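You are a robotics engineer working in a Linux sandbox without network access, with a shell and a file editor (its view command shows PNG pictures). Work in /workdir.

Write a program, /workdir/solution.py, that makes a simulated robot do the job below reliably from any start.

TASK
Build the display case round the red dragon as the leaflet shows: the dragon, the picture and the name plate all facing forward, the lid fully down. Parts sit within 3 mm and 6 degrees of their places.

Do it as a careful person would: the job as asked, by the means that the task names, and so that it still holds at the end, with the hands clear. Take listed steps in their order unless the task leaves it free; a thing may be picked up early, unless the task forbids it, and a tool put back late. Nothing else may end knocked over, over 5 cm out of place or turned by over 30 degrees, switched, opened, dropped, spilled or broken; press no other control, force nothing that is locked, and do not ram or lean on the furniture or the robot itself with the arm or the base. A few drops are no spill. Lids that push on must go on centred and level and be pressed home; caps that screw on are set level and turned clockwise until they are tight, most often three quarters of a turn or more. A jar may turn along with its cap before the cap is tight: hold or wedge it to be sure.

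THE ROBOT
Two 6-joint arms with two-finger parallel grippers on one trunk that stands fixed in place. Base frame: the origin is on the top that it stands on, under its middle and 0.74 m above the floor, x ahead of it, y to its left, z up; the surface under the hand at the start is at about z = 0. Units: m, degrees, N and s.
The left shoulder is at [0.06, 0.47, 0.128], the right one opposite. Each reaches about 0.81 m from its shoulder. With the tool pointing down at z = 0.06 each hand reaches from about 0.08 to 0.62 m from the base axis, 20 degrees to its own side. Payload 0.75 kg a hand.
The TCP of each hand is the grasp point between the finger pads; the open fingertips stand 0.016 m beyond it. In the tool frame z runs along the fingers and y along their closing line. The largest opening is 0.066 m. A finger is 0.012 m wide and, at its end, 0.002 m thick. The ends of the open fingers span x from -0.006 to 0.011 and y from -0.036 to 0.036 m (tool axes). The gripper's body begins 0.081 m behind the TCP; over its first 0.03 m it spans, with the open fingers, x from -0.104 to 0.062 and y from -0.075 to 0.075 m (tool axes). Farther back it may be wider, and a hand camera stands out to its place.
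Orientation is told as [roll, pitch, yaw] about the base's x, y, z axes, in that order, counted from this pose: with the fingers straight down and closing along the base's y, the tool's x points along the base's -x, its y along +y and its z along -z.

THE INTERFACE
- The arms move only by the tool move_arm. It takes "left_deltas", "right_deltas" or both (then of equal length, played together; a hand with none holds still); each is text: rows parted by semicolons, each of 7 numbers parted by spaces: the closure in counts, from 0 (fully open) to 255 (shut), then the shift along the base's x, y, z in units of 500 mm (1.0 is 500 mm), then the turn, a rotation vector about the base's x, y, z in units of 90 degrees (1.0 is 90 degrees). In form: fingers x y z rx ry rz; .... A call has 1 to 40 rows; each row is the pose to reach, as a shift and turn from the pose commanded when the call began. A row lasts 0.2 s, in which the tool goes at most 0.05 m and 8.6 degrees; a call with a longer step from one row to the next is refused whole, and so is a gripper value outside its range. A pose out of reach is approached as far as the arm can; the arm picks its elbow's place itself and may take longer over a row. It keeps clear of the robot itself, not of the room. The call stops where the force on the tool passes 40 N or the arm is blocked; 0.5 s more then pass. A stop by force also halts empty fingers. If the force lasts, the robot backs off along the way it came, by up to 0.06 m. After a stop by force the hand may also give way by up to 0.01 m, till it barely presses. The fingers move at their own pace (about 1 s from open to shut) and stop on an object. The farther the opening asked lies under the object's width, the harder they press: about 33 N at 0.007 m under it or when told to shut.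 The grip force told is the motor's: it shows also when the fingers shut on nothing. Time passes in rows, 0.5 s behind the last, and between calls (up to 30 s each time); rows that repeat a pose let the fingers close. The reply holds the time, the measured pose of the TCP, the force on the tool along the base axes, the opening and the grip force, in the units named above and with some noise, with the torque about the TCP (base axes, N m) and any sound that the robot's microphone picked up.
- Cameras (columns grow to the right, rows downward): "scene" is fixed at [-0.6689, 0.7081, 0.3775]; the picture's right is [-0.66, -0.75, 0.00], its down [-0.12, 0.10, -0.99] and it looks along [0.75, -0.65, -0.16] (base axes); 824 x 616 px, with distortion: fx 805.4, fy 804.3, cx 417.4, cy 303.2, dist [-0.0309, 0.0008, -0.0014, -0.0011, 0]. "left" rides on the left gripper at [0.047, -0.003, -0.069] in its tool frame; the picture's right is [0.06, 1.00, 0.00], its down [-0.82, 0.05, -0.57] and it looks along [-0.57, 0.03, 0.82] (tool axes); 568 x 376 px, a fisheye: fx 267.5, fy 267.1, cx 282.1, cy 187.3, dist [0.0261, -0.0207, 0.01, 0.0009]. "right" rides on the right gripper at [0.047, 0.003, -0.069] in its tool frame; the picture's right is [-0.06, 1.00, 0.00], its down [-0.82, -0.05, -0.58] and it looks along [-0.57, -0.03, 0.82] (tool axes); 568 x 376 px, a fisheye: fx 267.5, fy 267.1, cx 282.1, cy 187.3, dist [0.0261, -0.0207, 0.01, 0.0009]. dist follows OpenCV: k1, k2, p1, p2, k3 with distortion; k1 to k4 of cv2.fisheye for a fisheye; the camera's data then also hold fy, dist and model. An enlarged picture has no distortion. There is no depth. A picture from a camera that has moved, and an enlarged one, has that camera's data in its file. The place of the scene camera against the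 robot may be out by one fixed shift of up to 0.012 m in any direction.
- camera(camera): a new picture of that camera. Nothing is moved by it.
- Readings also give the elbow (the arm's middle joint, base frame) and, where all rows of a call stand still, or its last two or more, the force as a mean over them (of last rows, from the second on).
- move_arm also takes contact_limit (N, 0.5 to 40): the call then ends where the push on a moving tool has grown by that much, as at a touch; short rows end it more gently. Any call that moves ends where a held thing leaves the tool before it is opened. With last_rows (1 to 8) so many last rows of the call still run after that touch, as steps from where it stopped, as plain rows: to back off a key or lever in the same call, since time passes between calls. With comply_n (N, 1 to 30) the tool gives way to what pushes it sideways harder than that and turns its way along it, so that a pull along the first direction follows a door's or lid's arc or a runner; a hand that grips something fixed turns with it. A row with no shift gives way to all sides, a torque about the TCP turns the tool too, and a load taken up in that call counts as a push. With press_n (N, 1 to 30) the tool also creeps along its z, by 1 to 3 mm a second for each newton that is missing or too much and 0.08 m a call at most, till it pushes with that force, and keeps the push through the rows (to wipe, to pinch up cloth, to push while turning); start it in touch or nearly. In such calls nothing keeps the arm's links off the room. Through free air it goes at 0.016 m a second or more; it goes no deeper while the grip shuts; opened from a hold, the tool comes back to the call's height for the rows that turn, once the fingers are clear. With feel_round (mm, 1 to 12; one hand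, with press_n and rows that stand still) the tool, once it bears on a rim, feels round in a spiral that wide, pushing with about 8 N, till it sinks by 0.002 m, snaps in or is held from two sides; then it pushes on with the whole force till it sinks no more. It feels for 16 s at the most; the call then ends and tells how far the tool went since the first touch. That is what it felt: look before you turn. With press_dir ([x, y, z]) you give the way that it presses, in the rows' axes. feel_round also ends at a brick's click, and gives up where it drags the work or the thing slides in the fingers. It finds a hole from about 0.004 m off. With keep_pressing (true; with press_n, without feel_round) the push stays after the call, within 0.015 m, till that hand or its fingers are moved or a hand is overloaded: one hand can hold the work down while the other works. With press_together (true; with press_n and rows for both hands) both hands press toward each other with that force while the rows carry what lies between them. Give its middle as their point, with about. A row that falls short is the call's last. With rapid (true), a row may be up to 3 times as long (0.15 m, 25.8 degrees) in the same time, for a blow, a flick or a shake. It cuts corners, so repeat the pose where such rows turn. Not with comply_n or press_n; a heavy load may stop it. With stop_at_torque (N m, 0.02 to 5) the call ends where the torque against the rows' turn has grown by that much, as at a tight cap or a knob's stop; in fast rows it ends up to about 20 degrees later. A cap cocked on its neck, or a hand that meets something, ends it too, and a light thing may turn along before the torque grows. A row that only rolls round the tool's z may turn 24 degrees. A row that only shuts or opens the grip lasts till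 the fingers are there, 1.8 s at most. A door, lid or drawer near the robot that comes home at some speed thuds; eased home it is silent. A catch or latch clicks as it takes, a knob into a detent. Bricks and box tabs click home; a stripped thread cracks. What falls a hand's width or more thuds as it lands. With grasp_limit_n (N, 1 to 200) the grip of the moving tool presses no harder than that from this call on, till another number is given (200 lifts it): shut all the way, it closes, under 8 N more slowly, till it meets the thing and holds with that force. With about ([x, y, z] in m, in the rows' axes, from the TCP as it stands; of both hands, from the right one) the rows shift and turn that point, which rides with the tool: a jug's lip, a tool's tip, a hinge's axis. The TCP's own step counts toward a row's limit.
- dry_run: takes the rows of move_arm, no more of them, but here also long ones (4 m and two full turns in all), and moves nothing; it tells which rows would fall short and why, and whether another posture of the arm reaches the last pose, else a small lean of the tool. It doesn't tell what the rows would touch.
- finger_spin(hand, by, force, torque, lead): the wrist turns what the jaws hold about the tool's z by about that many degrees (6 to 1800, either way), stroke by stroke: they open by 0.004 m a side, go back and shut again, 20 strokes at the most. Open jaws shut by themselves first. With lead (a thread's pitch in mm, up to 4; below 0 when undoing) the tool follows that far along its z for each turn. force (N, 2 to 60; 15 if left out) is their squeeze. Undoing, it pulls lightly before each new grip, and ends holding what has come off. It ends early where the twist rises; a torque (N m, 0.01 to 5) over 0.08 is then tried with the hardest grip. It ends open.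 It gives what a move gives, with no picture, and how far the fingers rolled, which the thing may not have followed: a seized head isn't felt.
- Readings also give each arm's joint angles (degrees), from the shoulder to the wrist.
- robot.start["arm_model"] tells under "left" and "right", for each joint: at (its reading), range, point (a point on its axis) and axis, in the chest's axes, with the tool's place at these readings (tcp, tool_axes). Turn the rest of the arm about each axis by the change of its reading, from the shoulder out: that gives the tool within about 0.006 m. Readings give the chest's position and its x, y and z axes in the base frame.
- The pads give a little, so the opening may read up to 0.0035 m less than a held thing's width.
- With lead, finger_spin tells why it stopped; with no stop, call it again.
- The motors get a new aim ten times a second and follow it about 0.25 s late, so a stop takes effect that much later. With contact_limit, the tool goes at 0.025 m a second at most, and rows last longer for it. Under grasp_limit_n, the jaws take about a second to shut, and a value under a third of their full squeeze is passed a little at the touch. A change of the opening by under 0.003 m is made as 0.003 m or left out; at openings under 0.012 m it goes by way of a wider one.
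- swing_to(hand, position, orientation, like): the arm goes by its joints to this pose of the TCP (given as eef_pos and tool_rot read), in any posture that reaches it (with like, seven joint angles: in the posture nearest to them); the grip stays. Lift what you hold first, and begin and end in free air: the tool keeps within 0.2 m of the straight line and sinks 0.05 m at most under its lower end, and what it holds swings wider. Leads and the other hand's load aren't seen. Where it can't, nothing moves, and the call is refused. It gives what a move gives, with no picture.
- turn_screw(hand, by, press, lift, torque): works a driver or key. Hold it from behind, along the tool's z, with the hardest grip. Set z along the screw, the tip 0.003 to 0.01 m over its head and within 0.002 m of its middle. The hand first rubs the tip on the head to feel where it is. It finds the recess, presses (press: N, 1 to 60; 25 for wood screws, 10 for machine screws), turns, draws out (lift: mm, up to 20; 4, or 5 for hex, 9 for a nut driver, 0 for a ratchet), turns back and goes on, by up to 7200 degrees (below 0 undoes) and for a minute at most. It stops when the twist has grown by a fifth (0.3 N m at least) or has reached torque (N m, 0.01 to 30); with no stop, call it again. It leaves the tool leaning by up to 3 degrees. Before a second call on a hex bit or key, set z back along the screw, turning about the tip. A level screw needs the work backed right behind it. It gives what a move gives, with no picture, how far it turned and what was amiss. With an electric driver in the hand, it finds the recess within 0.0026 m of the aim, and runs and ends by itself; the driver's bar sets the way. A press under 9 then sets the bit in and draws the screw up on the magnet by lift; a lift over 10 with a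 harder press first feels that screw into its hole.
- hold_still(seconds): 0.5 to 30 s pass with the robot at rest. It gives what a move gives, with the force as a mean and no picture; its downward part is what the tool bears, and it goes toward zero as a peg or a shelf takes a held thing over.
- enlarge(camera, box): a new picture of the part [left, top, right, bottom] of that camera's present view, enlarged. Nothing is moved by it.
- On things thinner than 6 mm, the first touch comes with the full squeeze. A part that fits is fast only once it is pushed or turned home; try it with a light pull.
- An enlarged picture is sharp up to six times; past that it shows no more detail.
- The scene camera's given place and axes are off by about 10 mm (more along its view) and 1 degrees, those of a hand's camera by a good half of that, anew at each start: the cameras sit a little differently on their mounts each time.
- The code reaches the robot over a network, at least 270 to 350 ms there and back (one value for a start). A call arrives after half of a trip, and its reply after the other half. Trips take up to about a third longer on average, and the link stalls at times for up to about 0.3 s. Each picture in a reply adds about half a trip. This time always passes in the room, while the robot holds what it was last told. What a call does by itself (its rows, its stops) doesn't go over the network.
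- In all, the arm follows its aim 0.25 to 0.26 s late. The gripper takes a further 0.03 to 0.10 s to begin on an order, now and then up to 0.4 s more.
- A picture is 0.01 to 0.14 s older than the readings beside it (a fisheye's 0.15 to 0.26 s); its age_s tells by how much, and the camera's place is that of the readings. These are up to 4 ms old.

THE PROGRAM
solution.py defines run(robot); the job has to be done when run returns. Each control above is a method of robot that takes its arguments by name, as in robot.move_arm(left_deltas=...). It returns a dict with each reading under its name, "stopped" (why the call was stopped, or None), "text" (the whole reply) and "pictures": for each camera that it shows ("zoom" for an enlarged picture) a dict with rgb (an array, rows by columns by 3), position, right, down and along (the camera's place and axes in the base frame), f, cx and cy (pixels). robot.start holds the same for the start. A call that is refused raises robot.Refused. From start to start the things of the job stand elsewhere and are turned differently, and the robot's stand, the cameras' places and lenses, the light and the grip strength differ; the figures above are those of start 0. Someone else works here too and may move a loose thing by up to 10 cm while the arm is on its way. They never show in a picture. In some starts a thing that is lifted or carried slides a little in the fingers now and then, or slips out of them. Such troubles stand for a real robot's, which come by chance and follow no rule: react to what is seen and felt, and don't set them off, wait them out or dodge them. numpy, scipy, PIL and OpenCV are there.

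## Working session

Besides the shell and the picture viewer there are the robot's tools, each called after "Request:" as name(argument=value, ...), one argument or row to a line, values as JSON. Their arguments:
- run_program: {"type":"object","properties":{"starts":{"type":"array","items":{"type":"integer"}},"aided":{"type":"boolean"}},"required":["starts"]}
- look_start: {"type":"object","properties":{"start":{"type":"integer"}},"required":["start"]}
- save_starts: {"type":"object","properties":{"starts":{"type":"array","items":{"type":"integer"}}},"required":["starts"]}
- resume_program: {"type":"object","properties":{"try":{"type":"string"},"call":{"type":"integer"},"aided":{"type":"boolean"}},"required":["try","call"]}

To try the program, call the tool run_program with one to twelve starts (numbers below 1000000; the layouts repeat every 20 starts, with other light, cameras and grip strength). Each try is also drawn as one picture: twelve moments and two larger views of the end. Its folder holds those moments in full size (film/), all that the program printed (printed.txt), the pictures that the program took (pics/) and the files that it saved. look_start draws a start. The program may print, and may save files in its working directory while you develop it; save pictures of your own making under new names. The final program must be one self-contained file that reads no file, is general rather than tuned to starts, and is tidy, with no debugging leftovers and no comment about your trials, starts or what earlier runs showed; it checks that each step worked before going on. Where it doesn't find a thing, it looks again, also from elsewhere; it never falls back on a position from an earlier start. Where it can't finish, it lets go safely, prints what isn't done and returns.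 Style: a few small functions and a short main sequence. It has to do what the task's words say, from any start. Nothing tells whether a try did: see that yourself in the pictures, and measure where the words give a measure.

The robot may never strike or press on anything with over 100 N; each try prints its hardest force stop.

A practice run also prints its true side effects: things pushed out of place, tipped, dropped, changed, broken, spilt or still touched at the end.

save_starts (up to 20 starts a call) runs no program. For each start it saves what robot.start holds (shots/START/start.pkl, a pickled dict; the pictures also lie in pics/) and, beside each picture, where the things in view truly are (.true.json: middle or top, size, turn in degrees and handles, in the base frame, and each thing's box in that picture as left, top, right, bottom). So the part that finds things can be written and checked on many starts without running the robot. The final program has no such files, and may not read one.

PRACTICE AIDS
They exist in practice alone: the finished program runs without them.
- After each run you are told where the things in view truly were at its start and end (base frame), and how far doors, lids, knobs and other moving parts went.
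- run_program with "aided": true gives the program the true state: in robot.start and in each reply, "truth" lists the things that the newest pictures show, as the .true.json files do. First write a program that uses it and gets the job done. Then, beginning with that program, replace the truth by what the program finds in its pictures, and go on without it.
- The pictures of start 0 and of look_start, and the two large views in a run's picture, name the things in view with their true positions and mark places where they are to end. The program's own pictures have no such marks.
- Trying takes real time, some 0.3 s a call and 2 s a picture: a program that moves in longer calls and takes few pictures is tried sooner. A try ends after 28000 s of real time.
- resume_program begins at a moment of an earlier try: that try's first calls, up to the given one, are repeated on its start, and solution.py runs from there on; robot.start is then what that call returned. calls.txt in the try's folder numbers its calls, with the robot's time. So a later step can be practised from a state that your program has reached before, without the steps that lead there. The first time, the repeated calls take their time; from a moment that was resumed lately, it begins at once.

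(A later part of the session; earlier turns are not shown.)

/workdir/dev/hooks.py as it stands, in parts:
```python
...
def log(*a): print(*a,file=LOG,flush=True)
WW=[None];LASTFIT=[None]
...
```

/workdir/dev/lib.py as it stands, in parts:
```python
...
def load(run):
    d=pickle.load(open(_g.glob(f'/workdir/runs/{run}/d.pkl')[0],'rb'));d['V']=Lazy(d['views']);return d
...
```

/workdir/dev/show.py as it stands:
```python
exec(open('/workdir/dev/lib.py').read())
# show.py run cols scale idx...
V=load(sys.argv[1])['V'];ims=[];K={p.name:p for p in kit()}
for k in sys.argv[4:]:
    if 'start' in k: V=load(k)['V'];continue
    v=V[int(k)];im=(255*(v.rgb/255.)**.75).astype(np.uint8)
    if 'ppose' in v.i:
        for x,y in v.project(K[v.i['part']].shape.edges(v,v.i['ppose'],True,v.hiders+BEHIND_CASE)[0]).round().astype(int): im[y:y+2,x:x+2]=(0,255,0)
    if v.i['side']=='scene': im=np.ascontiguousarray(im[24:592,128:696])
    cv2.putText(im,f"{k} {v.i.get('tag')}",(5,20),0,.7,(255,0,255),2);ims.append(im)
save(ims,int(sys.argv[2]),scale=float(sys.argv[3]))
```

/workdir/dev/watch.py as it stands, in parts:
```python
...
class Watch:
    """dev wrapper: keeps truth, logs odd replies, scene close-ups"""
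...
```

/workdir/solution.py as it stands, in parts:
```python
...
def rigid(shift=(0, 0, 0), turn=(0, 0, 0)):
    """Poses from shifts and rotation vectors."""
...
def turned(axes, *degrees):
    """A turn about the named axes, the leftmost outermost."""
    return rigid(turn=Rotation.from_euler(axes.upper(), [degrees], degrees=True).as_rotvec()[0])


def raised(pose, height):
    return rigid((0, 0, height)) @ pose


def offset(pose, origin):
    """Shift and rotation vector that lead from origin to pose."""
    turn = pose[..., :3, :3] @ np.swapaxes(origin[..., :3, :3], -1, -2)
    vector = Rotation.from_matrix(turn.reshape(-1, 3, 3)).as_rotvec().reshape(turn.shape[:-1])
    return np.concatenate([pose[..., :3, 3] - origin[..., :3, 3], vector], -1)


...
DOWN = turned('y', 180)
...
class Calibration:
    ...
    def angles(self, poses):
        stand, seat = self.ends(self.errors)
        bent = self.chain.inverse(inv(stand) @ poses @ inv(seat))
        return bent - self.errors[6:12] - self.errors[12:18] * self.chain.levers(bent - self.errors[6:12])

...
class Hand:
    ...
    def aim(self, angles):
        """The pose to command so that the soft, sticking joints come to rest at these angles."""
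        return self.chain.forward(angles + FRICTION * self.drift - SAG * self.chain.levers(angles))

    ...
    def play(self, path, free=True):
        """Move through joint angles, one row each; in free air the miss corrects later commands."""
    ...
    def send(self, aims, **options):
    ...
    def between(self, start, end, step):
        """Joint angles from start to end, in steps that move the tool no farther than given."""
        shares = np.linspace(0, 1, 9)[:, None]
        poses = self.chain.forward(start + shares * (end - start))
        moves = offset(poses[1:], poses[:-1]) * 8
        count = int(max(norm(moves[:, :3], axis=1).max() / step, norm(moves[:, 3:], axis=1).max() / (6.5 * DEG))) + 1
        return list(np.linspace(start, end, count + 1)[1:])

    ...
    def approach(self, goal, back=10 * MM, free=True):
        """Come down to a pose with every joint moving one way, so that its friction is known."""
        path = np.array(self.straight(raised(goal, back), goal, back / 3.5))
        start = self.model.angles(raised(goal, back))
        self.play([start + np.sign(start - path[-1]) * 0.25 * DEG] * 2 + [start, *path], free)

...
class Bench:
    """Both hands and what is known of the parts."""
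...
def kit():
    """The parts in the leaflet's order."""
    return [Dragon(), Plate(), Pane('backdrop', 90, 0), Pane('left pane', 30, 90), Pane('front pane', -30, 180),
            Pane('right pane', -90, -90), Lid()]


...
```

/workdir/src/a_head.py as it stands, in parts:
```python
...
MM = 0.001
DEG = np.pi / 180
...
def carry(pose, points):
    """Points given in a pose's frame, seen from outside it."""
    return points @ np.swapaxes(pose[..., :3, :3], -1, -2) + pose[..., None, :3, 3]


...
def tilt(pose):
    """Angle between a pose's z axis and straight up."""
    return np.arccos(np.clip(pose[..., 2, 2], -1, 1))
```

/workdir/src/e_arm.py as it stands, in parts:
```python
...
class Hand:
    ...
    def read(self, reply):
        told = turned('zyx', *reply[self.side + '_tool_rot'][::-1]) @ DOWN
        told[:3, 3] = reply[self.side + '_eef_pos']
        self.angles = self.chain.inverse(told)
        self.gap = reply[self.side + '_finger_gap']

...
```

Request:
run_program(
  starts=[0,1,2,4,5,9,11,12],
  aided=true,
)

```text
start 0: the program ran to its end; ended at 389 s after 202 calls; force stops 0; side effects: none; picture: runs/017_start0/film.png
truly, at the start (base frame, m): dragon figurine middle [0.143, -0.123, 0.049], turned -80.0 degrees; name plate middle [0.194, -0.317, 0.016], turned -109.0 degrees; backdrop panel middle [0.329, 0.18, 0.058], turned -90.0 degrees; acrylic pane middle [0.269, 0.18, 0.058], turned -90.0 degrees; acrylic pane middle [0.209, 0.18, 0.058], turned -90.0 degrees; acrylic pane middle [0.149, 0.18, 0.058], turned -90.0 degrees; case lid middle [0.295, -0.19, 0.025], turned -90.0 degrees; case plinth middle [0.236, -0.005, 0.073], turned -90.0 degrees; display case leaflet middle [0.5, -0.005, 0.133], turned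 -90.0 degrees; work board middle [0.24, -0.005, 0.016], turned -90.0 degrees
truly, at the end (base frame, m): dragon figurine middle [0.251, -0.005, 0.075], turned -90.0 degrees; name plate middle [0.174, -0.004, 0.043], turned -90.0 degrees; backdrop panel middle [0.3, -0.005, 0.088], turned -90.0 degrees; acrylic pane middle [0.25, 0.045, 0.088], turned -180.0 degrees; acrylic pane middle [0.2, -0.005, 0.088], turned 90.0 degrees; acrylic pane middle [0.25, -0.055, 0.088], turned -180.0 degrees; case lid middle [0.25, -0.005, 0.147], turned 90.0 degrees
The display case is built.

start 1: the program ran to its end; ended at 198 s after 89 calls; force stops 0; side effects: none; picture: runs/017_start1/film.png
truly, at the start (base frame, m): dragon figurine middle [0.202, -0.053, 0.049], turned -61.0 degrees; name plate middle [0.127, 0.058, 0.008], turned 63.0 degrees; backdrop panel middle [0.379, 0.28, 0.058], turned -90.0 degrees; acrylic pane middle [0.319, 0.28, 0.058], turned -90.0 degrees; acrylic pane middle [0.259, 0.28, 0.058], turned -90.0 degrees; acrylic pane middle [0.199, 0.28, 0.058], turned -90.0 degrees; case lid middle [0.345, -0.09, 0.025], turned -90.0 degrees; case plinth middle [0.286, 0.095, 0.073], turned -90.0 degrees; work board middle [0.29, 0.095, 0.016], turned -90.0 degrees; display case leaflet middle [0.557, 0.113, 0.133], turned -91.0 degrees
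truly, at the end (base frame, m): dragon figurine middle [0.202, -0.053, 0.049], turned -61.0 degrees; name plate middle [0.127, 0.058, 0.008], turned 63.0 degrees; backdrop panel middle [0.379, 0.28, 0.058], turned -90.0 degrees; acrylic pane middle [0.319, 0.28, 0.058], turned -90.0 degrees; acrylic pane middle [0.259, 0.28, 0.058], turned -90.0 degrees; acrylic pane middle [0.199, 0.28, 0.058], turned -90.0 degrees; case lid middle [0.315, -0.041, 0.025], turned -90.0 degrees; case plinth middle [0.286, 0.095, 0.073], turned -90.0 degrees; work board middle [0.29, 0.095, 0.016], turned -90.0 degrees
Stopped: the name plate was not found. Not in place: dragon, name plate, backdrop, left pane, front pane, right pane, lid.

start 2: the program ran to its end; ended at 350 s after 194 calls; force stops 0; side effects: none; picture: runs/017_start2/film.png
truly, at the start (base frame, m): dragon figurine middle [0.081, -0.193, 0.045], turned 50.0 degrees; name plate middle [0.181, -0.238, 0.02], turned -5.0 degrees; backdrop panel middle [0.329, 0.13, 0.058], turned -90.0 degrees; acrylic pane middle [0.269, 0.13, 0.058], turned -90.0 degrees; acrylic pane middle [0.209, 0.13, 0.058], turned -90.0 degrees; acrylic pane middle [0.149, 0.13, 0.058], turned -90.0 degrees; case lid middle [0.295, -0.24, 0.025], turned -90.0 degrees; display case leaflet middle [0.504, -0.042, 0.133], turned -89.0 degrees; case plinth middle [0.236, -0.055, 0.073], turned -90.0 degrees; work board middle [0.24, -0.055, 0.016], turned -90.0 degrees
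truly, at the end (base frame, m): dragon figurine middle [0.251, -0.056, 0.075], turned -90.0 degrees; name plate middle [0.174, -0.055, 0.043], turned -91.0 degrees; backdrop panel middle [0.3, -0.055, 0.088], turned -90.0 degrees; acrylic pane middle [0.25, -0.005, 0.088], turned 180.0 degrees; acrylic pane middle [0.2, -0.055, 0.088], turned -90.0 degrees; acrylic pane middle [0.25, -0.105, 0.088], turned 180.0 degrees; case lid middle [0.25, -0.055, 0.147], turned 180.0 degrees
The display case is built.

start 4: the program ran to its end; ended at 476 s after 294 calls; force stops 0; side effects: none; picture: runs/017_start4/film.png
truly, at the start (base frame, m): dragon figurine middle [0.208, -0.172, 0.049], turned 117.0 degrees; name plate middle [0.258, -0.205, 0.02], turned -81.0 degrees; backdrop panel middle [0.429, 0.13, 0.058], turned -90.0 degrees; acrylic pane middle [0.369, 0.13, 0.058], turned -90.0 degrees; acrylic pane middle [0.309, 0.13, 0.058], turned -90.0 degrees; acrylic pane middle [0.249, 0.13, 0.058], turned -90.0 degrees; case lid middle [0.381, -0.267, 0.025], turned -171.0 degrees; case plinth middle [0.336, -0.055, 0.073], turned -90.0 degrees; work board middle [0.34, -0.055, 0.016], turned -90.0 degrees; display case leaflet middle [0.6, -0.058, 0.133], turned -90.0 degrees
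truly, at the end (base frame, m): dragon figurine middle [0.351, -0.056, 0.075], turned -90.0 degrees; name plate middle [0.274, -0.054, 0.043], turned -90.0 degrees; backdrop panel middle [0.447, 0.199, 0.022], turned -54.0 degrees; acrylic pane middle [0.369, 0.13, 0.058], turned -90.0 degrees; acrylic pane middle [0.309, 0.13, 0.058], turned -90.0 degrees; acrylic pane middle [0.249, 0.13, 0.058], turned -90.0 degrees; case lid middle [0.381, -0.267, 0.025], turned -172.0 degrees
Trying again: the dragon does not go in.
Trying again: the backdrop does not go in.
Trying again: the backdrop is not in the fingers.
Trying again: the backdrop is not in the fingers.
Trying again: the backdrop is not in the fingers.
Trying again: the backdrop is not in the fingers.
Trying again: the backdrop is not in the fingers.
Trying again: the backdrop is not in the fingers.
Trying again: the backdrop is not in the fingers.
Stopped: the backdrop would not go into its place. Not in place: backdrop, left pane, front pane, right pane, lid.

start 5: the program ran to its end; ended at 173 s after 80 calls; force stops 0; side effects: none; picture: runs/017_start5/film.png
truly, at the start (base frame, m): dragon figurine middle [0.29, -0.32, 0.014], turned 174.0 degrees; name plate middle [0.206, -0.162, 0.02], turned -90.0 degrees; backdrop panel middle [0.379, 0.23, 0.058], turned -90.0 degrees; acrylic pane middle [0.319, 0.23, 0.058], turned -90.0 degrees; acrylic pane middle [0.259, 0.23, 0.058], turned -90.0 degrees; acrylic pane middle [0.199, 0.23, 0.058], turned -90.0 degrees; case lid middle [0.345, -0.14, 0.025], turned -90.0 degrees; case plinth middle [0.286, 0.045, 0.073], turned -90.0 degrees; work board middle [0.29, 0.045, 0.016], turned -90.0 degrees; display case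 leaflet middle [0.55, 0.045, 0.133], turned -90.0 degrees
truly, at the end (base frame, m): dragon figurine middle [0.29, -0.32, 0.014], turned 174.0 degrees; name plate middle [0.206, -0.162, 0.02], turned -90.0 degrees; backdrop panel middle [0.379, 0.23, 0.058], turned -90.0 degrees; acrylic pane middle [0.319, 0.23, 0.058], turned -90.0 degrees; acrylic pane middle [0.259, 0.23, 0.058], turned -90.0 degrees; acrylic pane middle [0.199, 0.23, 0.058], turned -90.0 degrees; case lid middle [0.345, -0.14, 0.025], turned -90.0 degrees
Stopped: the dragon was not found. Not in place: dragon, name plate, backdrop, left pane, front pane, right pane, lid.

start 9: the program ran to its end; ended at 396 s after 214 calls; force stops 0; side effects: none; picture: runs/017_start9/film.png
truly, at the start (base frame, m): dragon figurine middle [0.12, -0.228, 0.049], turned 39.0 degrees; name plate middle [0.29, -0.315, 0.008], turned -155.0 degrees; backdrop panel middle [0.329, 0.18, 0.058], turned -90.0 degrees; acrylic pane middle [0.269, 0.18, 0.058], turned -90.0 degrees; acrylic pane middle [0.209, 0.18, 0.058], turned -90.0 degrees; acrylic pane middle [0.149, 0.18, 0.058], turned -90.0 degrees; case lid middle [0.278, -0.172, 0.025], turned 71.0 degrees; display case leaflet middle [0.495, 0.005, 0.133], turned -89.0 degrees; case plinth middle [0.236, -0.005, 0.073], turned -90.0 degrees; work board middle [0.24, -0.005, 0.016], turned -90.0 degrees
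truly, at the end (base frame, m): dragon figurine middle [0.25, -0.005, 0.075], turned -91.0 degrees; name plate middle [0.174, -0.005, 0.043], turned -90.0 degrees; backdrop panel middle [0.3, -0.005, 0.088], turned -90.0 degrees; acrylic pane middle [0.25, 0.045, 0.088], turned -180.0 degrees; acrylic pane middle [0.2, -0.005, 0.088], turned -90.0 degrees; acrylic pane middle [0.25, -0.055, 0.088], turned -180.0 degrees; case lid middle [0.25, -0.004, 0.147], turned 0.0 degrees
The display case is built.

start 11: the program ran to its end; ended at 782 s after 403 calls; force stops 0; side effects: none; picture: runs/017_start11/film.png
truly, at the start (base frame, m): dragon figurine middle [0.116, -0.228, 0.049], turned -46.0 degrees; name plate middle [0.081, -0.013, 0.008], turned -117.0 degrees; backdrop panel middle [0.329, 0.18, 0.058], turned -90.0 degrees; acrylic pane middle [0.269, 0.18, 0.058], turned -90.0 degrees; acrylic pane middle [0.209, 0.18, 0.058], turned -90.0 degrees; acrylic pane middle [0.149, 0.18, 0.058], turned -90.0 degrees; case lid middle [0.295, -0.19, 0.025], turned -90.0 degrees; display case leaflet middle [0.503, -0.071, 0.133], turned -89.0 degrees; case plinth middle [0.236, -0.005, 0.073], turned -90.0 degrees; work board middle [0.24, -0.005, 0.016], turned -90.0 degrees
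truly, at the end (base frame, m): dragon figurine middle [0.25, -0.007, 0.075], turned -89.0 degrees; name plate middle [0.174, -0.004, 0.043], turned -90.0 degrees; backdrop panel middle [0.3, -0.005, 0.088], turned -90.0 degrees; acrylic pane middle [0.25, 0.045, 0.088], turned 0.0 degrees; acrylic pane middle [0.2, -0.005, 0.088], turned 90.0 degrees; acrylic pane middle [0.25, -0.055, 0.088], turned 180.0 degrees; case lid middle [0.25, -0.004, 0.147], turned 90.0 degrees
solution.py:1247: UserWarning: Gimbal lock detected. Setting third angle to zero since it is not possible to uniquely determine all angles.
  log(' '*len(TAG),name,f'c{WW[0].n} v{len(WW[0].rec)-1}',*(after(r,*a) if after else ()));return r
Trying again: the right arm was stopped: stopped in row 4 (right hand): the held thing left the tool; the commanded pose is now the measured one.
Trying again: the right arm was stopped: stopped in row 4 (right hand): the held thing left the tool; the commanded pose is now the measured one.
The display case is built.

start 12: the program ran to its end; ended at 592 s after 329 calls; force stops 0; side effects: none; picture: runs/017_start12/film.png
truly, at the start (base frame, m): dragon figurine middle [0.154, -0.16, 0.049], turned 48.0 degrees; name plate middle [0.242, -0.152, 0.02], turned -56.0 degrees; backdrop panel middle [0.379, 0.23, 0.058], turned -90.0 degrees; acrylic pane middle [0.319, 0.23, 0.058], turned -90.0 degrees; acrylic pane middle [0.259, 0.23, 0.058], turned -90.0 degrees; acrylic pane middle [0.199, 0.23, 0.058], turned -90.0 degrees; case lid middle [0.342, -0.18, 0.025], turned 97.0 degrees; case plinth middle [0.286, 0.045, 0.073], turned -90.0 degrees; work board middle [0.29, 0.045, 0.016], turned -90.0 degrees; display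 case leaflet middle [0.554, 0.092, 0.133], turned -90.0 degrees
truly, at the end (base frame, m): dragon figurine middle [0.301, 0.044, 0.075], turned -91.0 degrees; name plate middle [0.225, 0.045, 0.043], turned -90.0 degrees; backdrop panel middle [0.351, 0.046, 0.088], turned -90.0 degrees; acrylic pane middle [0.301, 0.095, 0.088], turned 0.0 degrees; acrylic pane middle [0.251, 0.045, 0.088], turned 90.0 degrees; acrylic pane middle [0.3, -0.005, 0.088], turned 0.0 degrees; case lid middle [0.301, 0.046, 0.147], turned 0.0 degrees
Trying again: the name plate does not go in.
Trying again: the lid is no longer where it was.
The display case is built.
```

```bash
cd /workdir && cat > dev/lg <<'E'
sed 's/  */ /g; s/\. / /g; s/\.\]/]/g; s/\[ /[/g; s/check_hold/H/; s/look_again/L/' /workdir/runs/$1/log.txt
E
chmod +x dev/lg; dev/lg 017_start1 | sed -n '3,16p'; dev/lg 017_start5 | sed -n '3,14p'
```

```text
 inspect c20 v13 dragon True [-92 -149 43] m0.54 [-88.9 -147 7.9 0.1 0.2 28.7] 
 locate c20 v13 dragon [-88.9 -147 7.9 0.1 0.2 28.7]
 inspect c27 v17 name plate False [62 -184 20] m0.07 [58.9 -175.9 30.6 8.9 -49.9 47.9] 
 inspect c32 v19 name plate False [-161 -45 20] m0.43 [-172.7 -32 3.5 -6.5 -70.6 159.4] 
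 inspect c39 v23 name plate False [-162 -37 20] m0.37 [-151.9 -42.3 6.3 -12 77 141.4] 
 inspect c44 v25 name plate False [36 -147 20] m0.11 [6.3 -133.1 22.7 -0.3 22.2 68.4] 
 inspect c51 v29 name plate False [27 -121 20] m0.08 [9.8 -131.5 18.7 -15.2 25.7 47.8] 
 inspect c59 v33 name plate False [-153 -58 20] m0.41 [-172.8 -31.8 3.6 -6.1 -70.7 159.1] 
 inspect c63 v35 name plate False [-186 -51 20] m0.44 [-173.2 -31.9 4.8 14.3 83.4 -12.7] 
 inspect c68 v37 name plate False [39 -124 20] m0.12 [6.4 -132.9 24.7 0.2 22.2 68.6] 
 inspect c80 v43 name plate False [26 -146 20] m0.11 [6 -127 27.8 -4.6 -50.5 97.1] 
 inspect c85 v45 name plate False [-156 -35 20] m0.42 [-172.7 -32 3.6 6.3 70.8 -20.8] 
 locate RAISED Failed('the name plate was not found') call 88 v 47
 inspect c20 v13 dragon False [-6 -352 43] m0.40 [6 -325.6 19.4 -140.6 80.3 123.2] 
 inspect c25 v15 dragon False [7 -4 43] m0.11 [6 -24.9 32.7 -110 -70.7 -8.4] 
 inspect c32 v19 dragon False [7 2 43] m0.10 [30.7 -11.2 45.4 167.6 -75.3 168 ] 
 inspect c40 v23 dragon False [2 -360 43] m0.42 [6 -325.7 19.8 -143.9 79.8 119.9] 
 inspect c45 v25 dragon False [9 -7 43] m0.12 [2.4 -24.1 32.4 -111.7 -72.5 -15.6] 
 inspect c53 v29 dragon False [-15 -357 43] m0.43 [6 -325.7 19.8 -143.6 79.9 120.2] 
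 inspect c58 v31 dragon False [10 -9 43] m0.09 [16.6 -16.1 60.9 139.3 -50.5 157 ] 
 inspect c65 v35 dragon False [13 16 43] m0.11 [30.9 10.7 39.9 -161.9 -66.7 -155.4] 
 inspect c72 v39 dragon False [11 1 43] m0.12 [1.7 -23.9 35.5 -118.5 -65.4 -9.4] 
 inspect c79 v43 dragon False [17 7 43] m0.08 [16.9 -19.7 7.5 -7.7 -16.7 -53.6] 
 locate RAISED Failed('the dragon was not found') call 79 v 43
```

```bash
cd /workdir && rm -f /tmp/a.png; python3 dev/show.py 017_start1 3 0.9 18 19 35 017_start5 14 15 29
```

```text
(no output)
```

View /tmp/a.png

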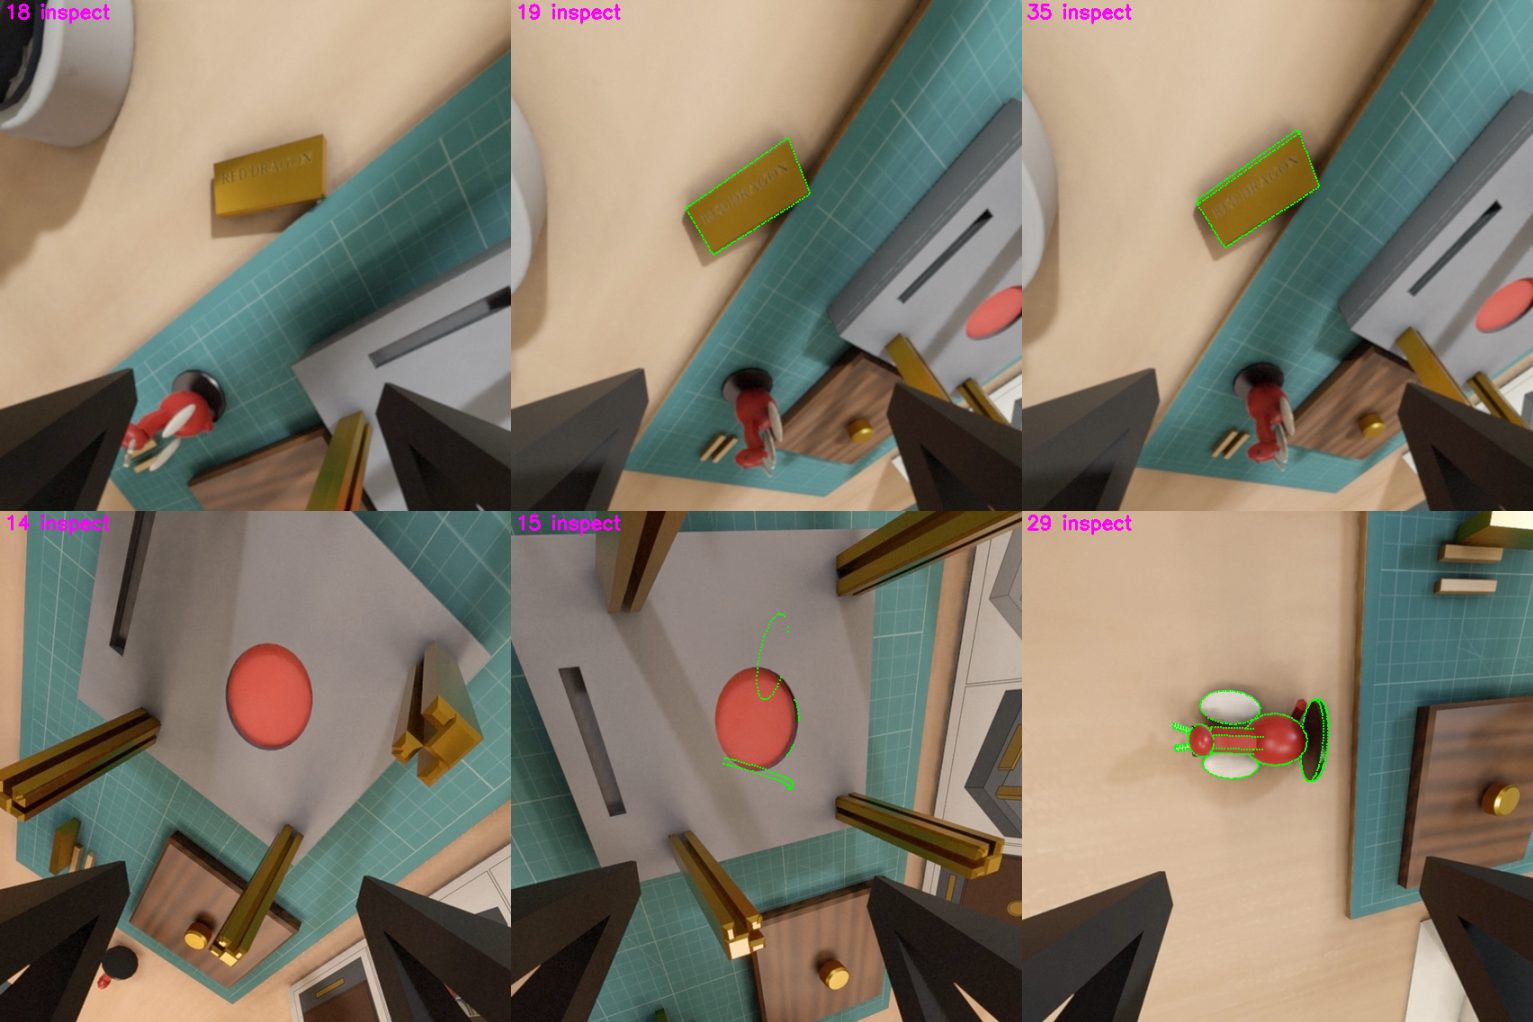

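```bash
cd /workdir && dev/lg 017_start4 | awk '/choose_move/{n++} n==1' | sed -n '1,12p;28,34p' | cut -c1-110; echo; dev/lg 017_start4 | awk '/choose_move.*backdrop/{n++} n==1' | sed -n '1,13p;27,36p'| cut -c1-110
```

```text
 choose_move c41 v25 dragon right [-7 0 48 0 -0 180] 0.012 [10 0 34 0 0 0] 0.004
 L c43 v26 loc1 j1.2 m0.60 [-130.9 -118 7.9 0.1 0.1 -152.8] 
 L c45 v27 loc1 j0.6 m0.60 [-130.9 -117.9 8 0.1 0.1 -152.8] 
 L c47 v28 loc1 j0.3 m0.61 [-131 -117.9 7.9 0.1 0.1 -152.8] 
 H c50 v29 loc1 j0.3 m0.65 at [-131.7 -117.8 33.4 0.2 0.3 -152.6] tip [-6.5 -0 47.6] gap 10.9 
 pick c50 v29
 H c52 v30 loc1 j0.6 m0.22 at [9.7 1 58.5 0.4 -0.5 -0.3] tip [-6.5 -0 47.6] gap 10.9 
 H c54 v31 loc1 j0.2 m0.24 at [10.8 0.1 47.8 0 -0 -0.2] tip [-6.5 -0 47.6] gap 10.9 
 H c56 v32 loc1 j0.3 m0.24 at [12.3 1.3 45.4 0.7 -0.8 0.2] tip [-6.5 -0 47.6] gap 11.3 
 H c58 v33 loc1 j0.0 m0.25 at [10.8 0.3 48.4 0.1 -0 -0.1] tip [-6.5 -0 47.6] gap 10.9 
 H c60 v34 loc1 j0.3 m0.25 at [11.6 0.7 45.1 0.6 -0.6 -0.3] tip [-6.5 -0 47.6] gap 10.9 
 H c62 v35 loc1 j0.2 m0.23 at [10.8 -0.2 47.8 -0.2 0.2 0 ] tip [-6.5 -0 47.6] gap 10.9 
 H c94 v51 loc1 j0.3 m0.22 at [10 -1.6 47.7 -0 -0.1 0.3] tip [-6.5 -0 47.6] gap 10.9 
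 H c96 v52 loc1 j0.2 m0.23 at [10.8 0.2 44.1 0.7 -0.4 -0 ] tip [-6.5 -0 47.6] gap 10.9 
 enter RAISED Failed('the dragon does not go in') call 96 v 52
 put RAISED Failed('the dragon does not go in') call 96 v 52
 H c97 v53 loc1 j0.2 m0.24 at [11 0.4 44.1 0.8 -0.4 -0 ] tip [-6.5 -0 47.6] gap 10.9 
 H c99 v54 loc1 j1.3 m0.22 at [-131.5 -118 22.9 -0.4 0.6 -153.1] tip [-6.5 -0 47.6] gap 10.9 
 H c101 v55 loc1 j1.0 m0.75 at [-120.6 -110.7 12.4 -1.1 11.2 -154.4] tip [-5.7 -0.1 52.9] gap 10.9 

 choose_move c159 v79 backdrop left [0 0 77 0 -40 -90] 0.003 [59.5 0 38 0 0 0 ] 0.1
 L c162 v80 loc1 j3.4 m0.62 [90 185 8 0 -1 0] 
 L c164 v81 loc1 j0.9 m0.62 [90 185 8 0 -1 0] 
 L c166 v82 loc1 j0.3 m0.62 [90 185 8 0 -1 0] 
 H c169 v83 loc1 j0.3 m0.62 at [91.2 184.6 46.3 0 -1.3 -0 ] tip [-0 -1 78.1] gap 2.0 
 pick c169 v83
 H c171 v84 loc1 j1.5 m0.62 at [55.4 0.1 159.3 -0.4 -0.2 0 ] tip [-0 -1 78.1] gap 2.0 
 H c173 v85 loc1 j0.3 m0.62 at [63.2 1.6 151.8 -0.3 -0.2 0.5] tip [-0 -1 78.1] gap 2.0 
 H c175 v86 loc1 j0.3 m0.62 at [65.1 1.2 151 -1.3 -1.2 0.2] tip [-0 -1 78.1] gap 2.0 
 H c177 v87 loc1 j0.3 m0.62 at [60.7 -1 148.5 -0.4 -0.1 -0.2] tip [-0 -1 78.1] gap 2.0 
 H c179 v88 loc1 j0.2 m0.62 at [58.4 -6.7 146.2 -1.8 -1 -0.1] tip [-0 -1 78.1] gap 2.0 
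 H c181 v89 loc1 j0.2 m0.62 at [59.2 -1.1 145 0.1 0.1 -0.1] tip [-0 -1 78.1] gap 2.0 
 H c183 v90 loc1 j0.2 m0.62 at [58.4 -5.2 143.8 -1.4 -0.8 -0.3] tip [-0 -1 78.1] gap 2.0 
 H c211 v104 loc1 j0.5 m0.62 at [59.7 -1.1 140.8 -1 -0.9 0 ] tip [-0 -1 78.1] gap 2.0 
 H c213 v105 loc1 j0.1 m0.62 at [59.2 -2.3 144.9 -0 -0 0 ] tip [-0 -1 78.1] gap 2.0 
 H c215 v106 loc1 j0.2 m0.62 at [60.4 -2.4 140.3 -0.8 -0.5 0 ] tip [-0 -1 78.1] gap 2.0 
 enter RAISED Failed('the backdrop does not go in') call 215 v 106
 put RAISED Failed('the backdrop does not go in') call 215 v 106
 H c216 v107 loc1 j0.0 m0.62 at [60.4 -2.4 140.3 -0.9 -0.5 0 ] tip [-0 -1 78.1] gap 2.0 
 H c218 v108 loc1 j0.5 m0.62 at [100 178.8 54.3 -2.6 -3.1 1 ] tip [-0 -1 78.1] gap 2.0 
 H c220 v109 loc1 j0.3 m0.62 at [100.7 190.5 14.8 -0 -1.9 1.1] tip [-0 -1 78.1] gap 2.0 
 put c223 v109
```

```bash
cd /workdir && dev/lg 017_start12 | awk '/choose_move.*plate/{n++} n==1' | sed -n '1,16p;28,34p' | cut -c1-110; echo;  dev/lg 017_start11 | awk '/choose_move.*plate/{n++} /choose_move.*backdrop/{n=0} n>=1' | grep -v ' L \|pick\|inspect.*True' | cut -c1-125 | head -48
```

```text
 choose_move c83 v44 name plate right [0.3 -0 13.1 0 20 180 ] 0.056 [-66 0 31 0 0 0] 0.007
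 L c86 v45 loc1 j1.2 m0.67 [-47.6 -196.9 8.3 0.1 -0.7 34.2] 
 L c88 v46 loc1 j0.5 m0.60 [-47.3 -196.8 8.3 0.1 -1.3 34.2] 
 L c90 v47 loc1 j0.2 m0.58 [-47.7 -197 8.5 0.2 -0.8 34.2] 
 H c93 v48 loc1 j0.4 m0.92 at [-47.3 -198.1 32.6 0.8 2.4 33.7] tip [-0.1 0.1 11.2] gap 55.2 
 pick c93 v48
 H c95 v49 loc1 j1.0 m0.88 at [-67.1 -1 56.2 -0.4 -0.1 0.4] tip [0 1.3 13.9] gap 55.2 
 H c97 v50 loc1 j0.3 m0.87 at [-66.4 1.2 48.9 -0.7 0.2 -0.1] tip [0 1.9 13.3] gap 55.2 
 H c99 v51 loc1 j0.4 m0.86 at [-66.3 2.8 37 -0.9 -0.4 -0.1] tip [-0 0.4 12.2] gap 55.2 
 H c101 v52 loc1 j0.5 m0.87 at [-66.6 1 47.3 0.2 -0.1 0.1] tip [-0.1 0.4 12.4] gap 55.2 
 H c103 v53 loc1 j0.3 m0.87 at [-66.4 2 37 -0.1 0.2 -0.1] tip [-0.1 0.3 11.6] gap 55.2 
 H c105 v54 loc1 j0.3 m0.88 at [-64.8 0.6 47.7 0.8 -0.3 -0.1] tip [-0.2 0.4 12.3] gap 55.2 
 H c107 v55 loc1 j0.3 m0.86 at [-66.4 1.2 36.7 0.2 0.2 -0 ] tip [-0 0.3 11.6] gap 55.2 
 H c109 v56 loc1 j0.4 m0.87 at [-67.1 0.6 48.2 0.6 -0.7 -0.1] tip [-0.2 0.4 12.3] gap 55.2 
 H c111 v57 loc1 j0.7 m0.87 at [-66.5 2 36.6 0.2 0.1 0.1] tip [-0 0.3 11.6] gap 55.2 
 H c113 v58 loc1 j0.6 m0.88 at [-66.2 1 46.3 0.2 -0.4 0.1] tip [-0.1 0.4 12.1] gap 55.2 
 H c137 v70 loc1 j0.5 m0.88 at [-66 -0.5 48.3 0.9 -0.5 -0.2] tip [-0.1 0.4 12 ] gap 55.2 
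 H c139 v71 loc1 j0.4 m0.86 at [-66.3 0 36 0.3 0.2 -0.1] tip [-0 0.2 11.4] gap 55.2 
 enter RAISED Failed('the name plate does not go in') call 139 v 71
 put RAISED Failed('the name plate does not go in') call 139 v 71
 H c140 v72 loc1 j0.1 m0.87 at [-66.3 0.1 36.3 0.2 0.3 -0 ] tip [-0 0.1 11 ] gap 55.2 
 H c142 v73 loc1 j0.5 m0.92 at [-48.6 -196.9 22.2 2.7 -1.2 34.1] tip [-0.1 -0 11.2] gap 55.2 
 H c144 v74 loc1 j0.4 m0.92 at [-47.1 -196.7 16.4 0.8 -0.9 34 ] tip [-0 -0.1 11.3] gap 55.2 

 choose_move c141 v76 name plate right [-0.8 0 14.6 180 -50 0 ] 0.056 [-115 -200 11.5 0 -90 0 ] 0.0
 H c150 v80 loc1 j0.4 m0.80 at [-150.1 -10.8 31.5 158.7 -78.4 174.7] tip [0.8 0 11 ] gap 55.1 
 H c152 v81 loc1 j0.6 m0.89 at [-116.3 -200.8 29.9 104.3 -89.5 -105.7] tip [0.9 -0.1 10.7] gap 55.1 
 H c154 v82 loc1 j0.5 m0.65 at [-115.8 -199.6 18.2 28.3 -89.4 -29.6] tip [2.2 -1.1 7.5] gap 55.1 
 put c157 v82
 locate c164 v86 name plate [-134.3 -200.5 11.5 179.7 -85.3 1.9]
 choose_move c164 v86 name plate right [-0.8 0 13.4 0 50 0 ] 0.056 [-115 -220 8 0 0 180] 0.0
 H c173 v90 loc1 j0.7 m0.88 at [-136 -204.1 36.5 -18 -89.1 -160.7] tip [0.9 0.1 16.6] gap 55.1 
 H c175 v91 loc1 j0.7 m0.81 at [-111.6 -221.8 17.7 0.5 -1.5 179.4] tip [3.2 -1.8 22.5] gap 55.1 
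 H c177 v92 loc1 j0.8 m0.75 at [-114.8 -220.6 16.7 -0.5 0.1 -179.6] tip [3.3 -2 22.7] gap 55.1 
 put c180 v92
 locate c190 v98 name plate [-119.2 -217 30.5 179.9 1.3 -179.3]
 choose_move c190 v98 name plate right [-0.6 0 14.8 180 -40 0 ] 0.056 [-105 -220 11.5 -30 -90 0 ] 0.0
 H c199 v102 loc1 j0.4 m0.83 at [-118.7 -216.7 55.3 -179.4 0.9 -179.6] tip [0.3 0 17.6] gap 55.1 
 H c201 v103 loc1 j0.5 m0.81 at [-107 -221.5 28.3 71.6 -89.9 -102.2] tip [0.3 -0 17.3] gap 55.1 
 H c203 v104 loc1 j0.3 m0.79 at [-104.5 -220.2 20.1 27.7 -89.4 -58.8] tip [0.3 -0.1 17.2] gap 55.1 
 put c206 v104
 locate c213 v108 name plate [-103.1 -218.8 12.9 165.2 -84.6 164.7]
 choose_move c213 v108 name plate right [-0.6 0 13.2 0 40 0 ] 0.056 [-105 -220 8 0 0 0] 0.0
 H c223 v112 loc1 j0.5 m0.83 at [-103.3 -219.4 35.9 -6.2 -89.3 -22.8] tip [1.6 0 12.1] gap 55.1 
 H c225 v113 loc1 j1.2 m0.95 at [-107.7 -220.8 25.7 0.1 -0.2 0.6] tip [1.6 0 11.9] gap 55.1 
 H c227 v114 loc1 j0.8 m0.89 at [-101.3 -221 13.6 -0 -0.2 -0.6] tip [1.5 0 11.9] gap 55.1 
 put c230 v114
 locate c237 v118 name plate [-102.5 -220.6 8 0.2 -0.8 0.2]
 choose_move c237 v118 name plate right [0.3 0 13.1 0 -20 0 ] 0.056 [-66 0 31 0 0 0] 0.007
 H RAISED Failed('the name plate is not in the fingers') call 245 v 121
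 locate c254 v125 name plate [-101.9 -220.6 8 0.3 -0.8 -0.4]
 choose_move c254 v125 name plate right [0.3 0 13.1 0 -20 0 ] 0.056 [-66 0 31 0 0 0] 0.007
 H RAISED Failed('the name plate is not in the fingers') call 262 v 128
 locate c271 v132 name plate [-101.2 -221 8 0.3 -1 -0.8]
 choose_move c271 v132 name plate right [0.3 0 13.1 0 -20 0 ] 0.056 [-66 0 31 0 0 0] 0.007
 H c280 v136 loc1 j0.7 m0.77 at [-99.9 -222.6 33.1 1 -3 -0.1] tip [-0.8 0.1 10.1] gap 55.1 
 H c282 v137 loc1 j0.8 m0.81 at [-68.5 1.5 56.8 -0.7 0.7 -1 ] tip [-2.1 -0.8 11.2] gap 55.1 
 H c284 v138 loc1 j0.5 m0.83 at [-62 -2 46.5 -0.1 0 -0.1] tip [-1.9 0.8 11 ] gap 55.1 
 H c286 v139 loc1 j0.2 m0.82 at [-67.2 1.3 38.1 -0.3 -0.9 -0.6] tip [-0.7 0.1 10.1] gap 55.1 
 H c288 v140 loc1 j0.5 m0.77 at [-66.1 -0.3 50.4 0.8 -0.2 0.5] tip [-0.9 0.1 10.1] gap 55.1 
 H c290 v141 loc1 j0.4 m0.93 at [-65.3 0.7 37.3 0.3 1.4 -0.2] tip [-0.1 0.1 9.9] gap 55.1 
 H c292 v142 loc1 j0.5 m0.79 at [-62.3 1 47.2 0.2 -2.1 -0.1] tip [-0.9 0.1 10 ] gap 55.1 
 H c294 v143 loc1 j0.4 m0.93 at [-66.2 0.3 31.8 -0.3 1.9 0.2] tip [-0.1 0.1 9.9] gap 55.1 
 enter c294 v143
 put c297 v143
 locate c304 v147 name plate [-65.3 0.5 30.9 0.2 -1.9 0.2]
```

```bash
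cd /workdir && rm -f /tmp/a.png; python3 dev/show.py 017_start4 3 0.9 30 83 84 017_start12 50 51 017_start11 140
```

```text
(no output)
```

View /tmp/a.png

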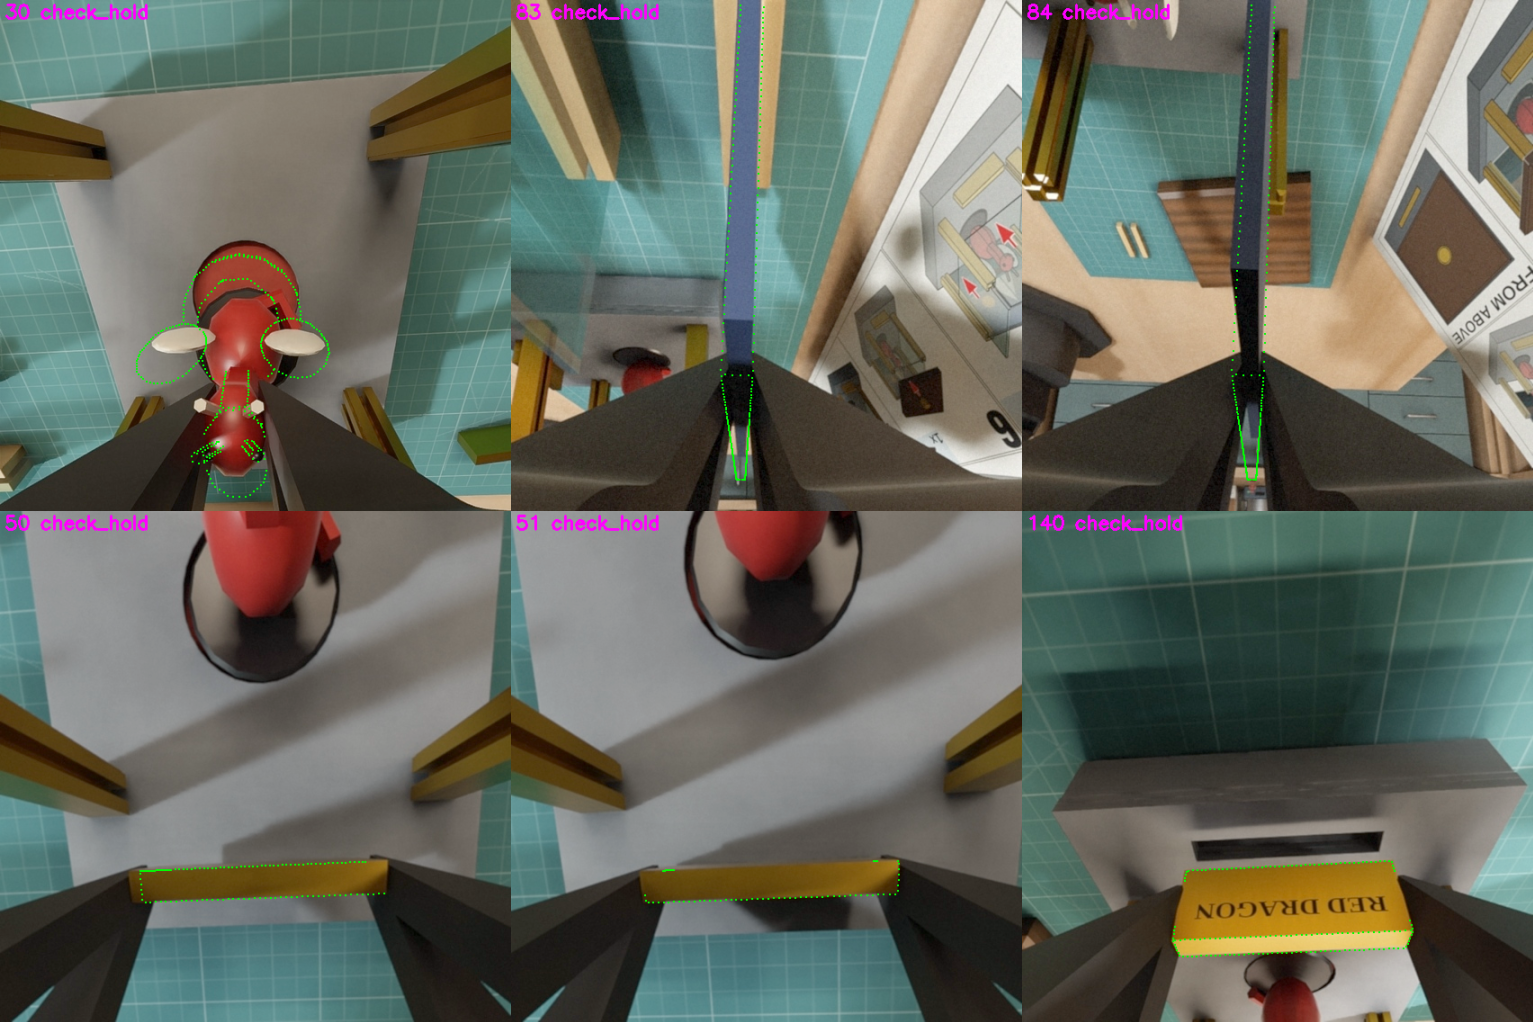

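```bash
cd /workdir && cat > dev/tr.py <<'E'
exec(open('/workdir/dev/lib.py').read())
# tr.py run name idx.. : truth minus estimate
d=load(sys.argv[1]);cen={'drag':(.72,-.9,40.5),'name':(0,0,12),'lid':(0,0,16.5)}
for k in map(int,sys.argv[3:]):
    i=d['views'][k];c=carry(i['ppose'],np.array([cen.get(i['part'][:4],(0,0,49.5))])*MM)[0]
    T=[t for t in i['truth'] if sys.argv[2] in t['name']]
    if not T: continue
    t=min(T,key=lambda t:norm(t['centre']-d['B']-c))
    print(k,((t['centre']-d['B']-c)/MM).round(1),'tilt',t['tilt'],round(tilt(i['ppose'])/DEG,1),t['foot_top_z'],end=' | ')
print()
E
python3 dev/tr.py 017_start4 backdrop 82 83 84 85 86 87 88 89 93 97 105 108; python3 dev/tr.py 017_start4 dragon 29 30 31 55;python3 dev/tr.py 017_start11 plate 80 81 82 86 90 91 92 108 140 141
```

```text
82 [-0.1  0.   0.5] tilt 1 1.0 [0.008, 0.107] | 83 [-0.1  0.4 -6.7] tilt 2 1.3 [0.038, 0.139] | 84 [  0.8   0.5 -13.8] tilt 1 0.4 [0.145, 0.246] | 85 [  1.    1.1 -13.3] tilt 1 0.4 [0.137, 0.238] | 86 [ -0.1   0.6 -13.4] tilt 1 1.8 [0.137, 0.237] | 87 [  0.4   2.7 -13. ] tilt 4 0.4 [0.132, 0.237] | 88 [  1.4   5.1 -13.7] tilt 7 2.0 [0.128, 0.237] | 89 [  0.7   6.2 -13.5] tilt 8 0.2 [0.125, 0.237] | 93 [  0.7   9.7 -12.7] tilt 13 0.3 [0.131, 0.248] | 97 [  1.2  11.5 -11.5] tilt 16 0.6 [0.126, 0.247] | 105 [  0.8  13.3 -11.4] tilt 18 0.0 [0.121, 0.244] | 108 [ -1.2  13.  -11.6] tilt 15 4.1 [0.032, 0.152] | 
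29 [0.  0.3 0.1] tilt 0 0.3 [0.033, 0.115] | 30 [-4.1 -0.8 -8. ] tilt 13 0.6 [0.046, 0.136] | 31 [-4.5 -1.1 -8.3] tilt 13 0.0 [0.035, 0.125] | 55 [0.3 0.3 0. ] tilt 11 11.3 [0.007, 0.096] | 
80 [ 0.6 -0.6  0.8] tilt 100 100.8 [0.022, 0.037] | 81 [1.3 0.5 0.2] tilt 89 90.1 [0.026, 0.034] | 82 [ 4.8 -0.6  1.7] tilt 89 89.4 [0.016, 0.023] | 86 [0.3 0.2 1.5] tilt 90 94.7 [0.008, 0.015] | 90 [ 1.  -0.1  0.3] tilt 90 89.2 [0.033, 0.041] | 91 [-2.7  1.7  7.3] tilt 179 1.6 [0.025, 0.049] | 92 [-3.2  1.7  7.3] tilt 179 0.5 [0.024, 0.048] | 108 [ 0.4 -0.2  0.2] tilt 90 84.8 [0.008, 0.015] | 140 [-0.8  0.5 -0.4] tilt 3 0.8 [0.05, 0.075] | 141 [ 0.   0.3 -0.3] tilt 3 1.5 [0.037, 0.061] | 
```

```bash
cd /workdir && cat > dev/exp4.py <<'E'
def run(robot):
    W=WW[0]=Watch(robot);bench=Bench(W,kit());h=bench.hands[1]
    P=rigid((.24,-.1,.2))@turned('y',-20)@DOWN
    h.play(h.between(h.angles,h.model.angles(P),.03))
    def e(T): return offset(h.pose,T)[:3]/MM
    def show(n,L): log(n,*[' '.join(f'{v:.1f}' for v in c)+' |' for c in np.array(L).T])
    L=[]
    for k in range(3): h.approach(P);L.append(e(P))
    show('settle',L);L=[]
    for k in range(12): h.approach(P,free=False);L.append(e(P))
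    show('repeat',L);L=[]
    for k in range(4): h.send(h.command[None]);L.append(e(P))
    show('still',L)
    for r in range(2):
        L=[];h.approach(P,free=False)
        for k in range(10):
            T=raised(P,-.002*k);h.send(h.aim(h.model.angles(T))[None]);L.append(e(T))
        show('steps',L)
    for ax in (0,1):
      for sg in (1,-1):
        L=[];h.approach(P,free=False)
        for k in range(10):
            T=raised(P,-.002*k);h.send(h.aim(h.model.angles(rigid(np.eye(3)[ax]*sg*.0004*k)@T))[None]);L.append(e(T))
        show(f'ramp{ax}{sg:+d}',L)
    for r in range(2):
        L=[];h.approach(P)
        for k in range(12):
            T=raised(P,-.002*k);h.play([h.model.angles(T)]);L.append(e(T))
        show('servo',L)
E
cat src/*.py dev/watch.py dev/hooks.py dev/exp4.py > solution.py
```

```text
(no output)
```

Request:
run_program(
  starts=[12],
  aided=true,
)

```text
start 12: the program ran to its end; ended at 150 s after 112 calls; force stops 0; side effects: none; picture: runs/018_start12/film.png
truly, at the start (base frame, m): dragon figurine middle [0.154, -0.16, 0.049], turned 48.0 degrees; name plate middle [0.242, -0.152, 0.02], turned -56.0 degrees; backdrop panel middle [0.379, 0.23, 0.058], turned -90.0 degrees; acrylic pane middle [0.319, 0.23, 0.058], turned -90.0 degrees; acrylic pane middle [0.259, 0.23, 0.058], turned -90.0 degrees; acrylic pane middle [0.199, 0.23, 0.058], turned -90.0 degrees; case lid middle [0.342, -0.18, 0.025], turned 97.0 degrees; case plinth middle [0.286, 0.045, 0.073], turned -90.0 degrees; work board middle [0.29, 0.045, 0.016], turned -90.0 degrees; display case leaflet middle [0.554, 0.092, 0.133], turned -90.0 degrees
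truly, at the end (base frame, m): dragon figurine middle [0.154, -0.16, 0.049], turned 48.0 degrees; name plate middle [0.242, -0.152, 0.02], turned -56.0 degrees; backdrop panel middle [0.379, 0.23, 0.058], turned -90.0 degrees; acrylic pane middle [0.319, 0.23, 0.058], turned -90.0 degrees; acrylic pane middle [0.259, 0.23, 0.058], turned -90.0 degrees; acrylic pane middle [0.199, 0.23, 0.058], turned -90.0 degrees; case lid middle [0.342, -0.18, 0.025], turned 97.0 degrees; case plinth middle [0.286, 0.045, 0.073], turned -90.0 degrees; work board middle [0.29, 0.045, 0.016], turned -90.0 degrees; display case leaflet middle [0.554, 0.092, 0.133], turned -90.0 degrees
```

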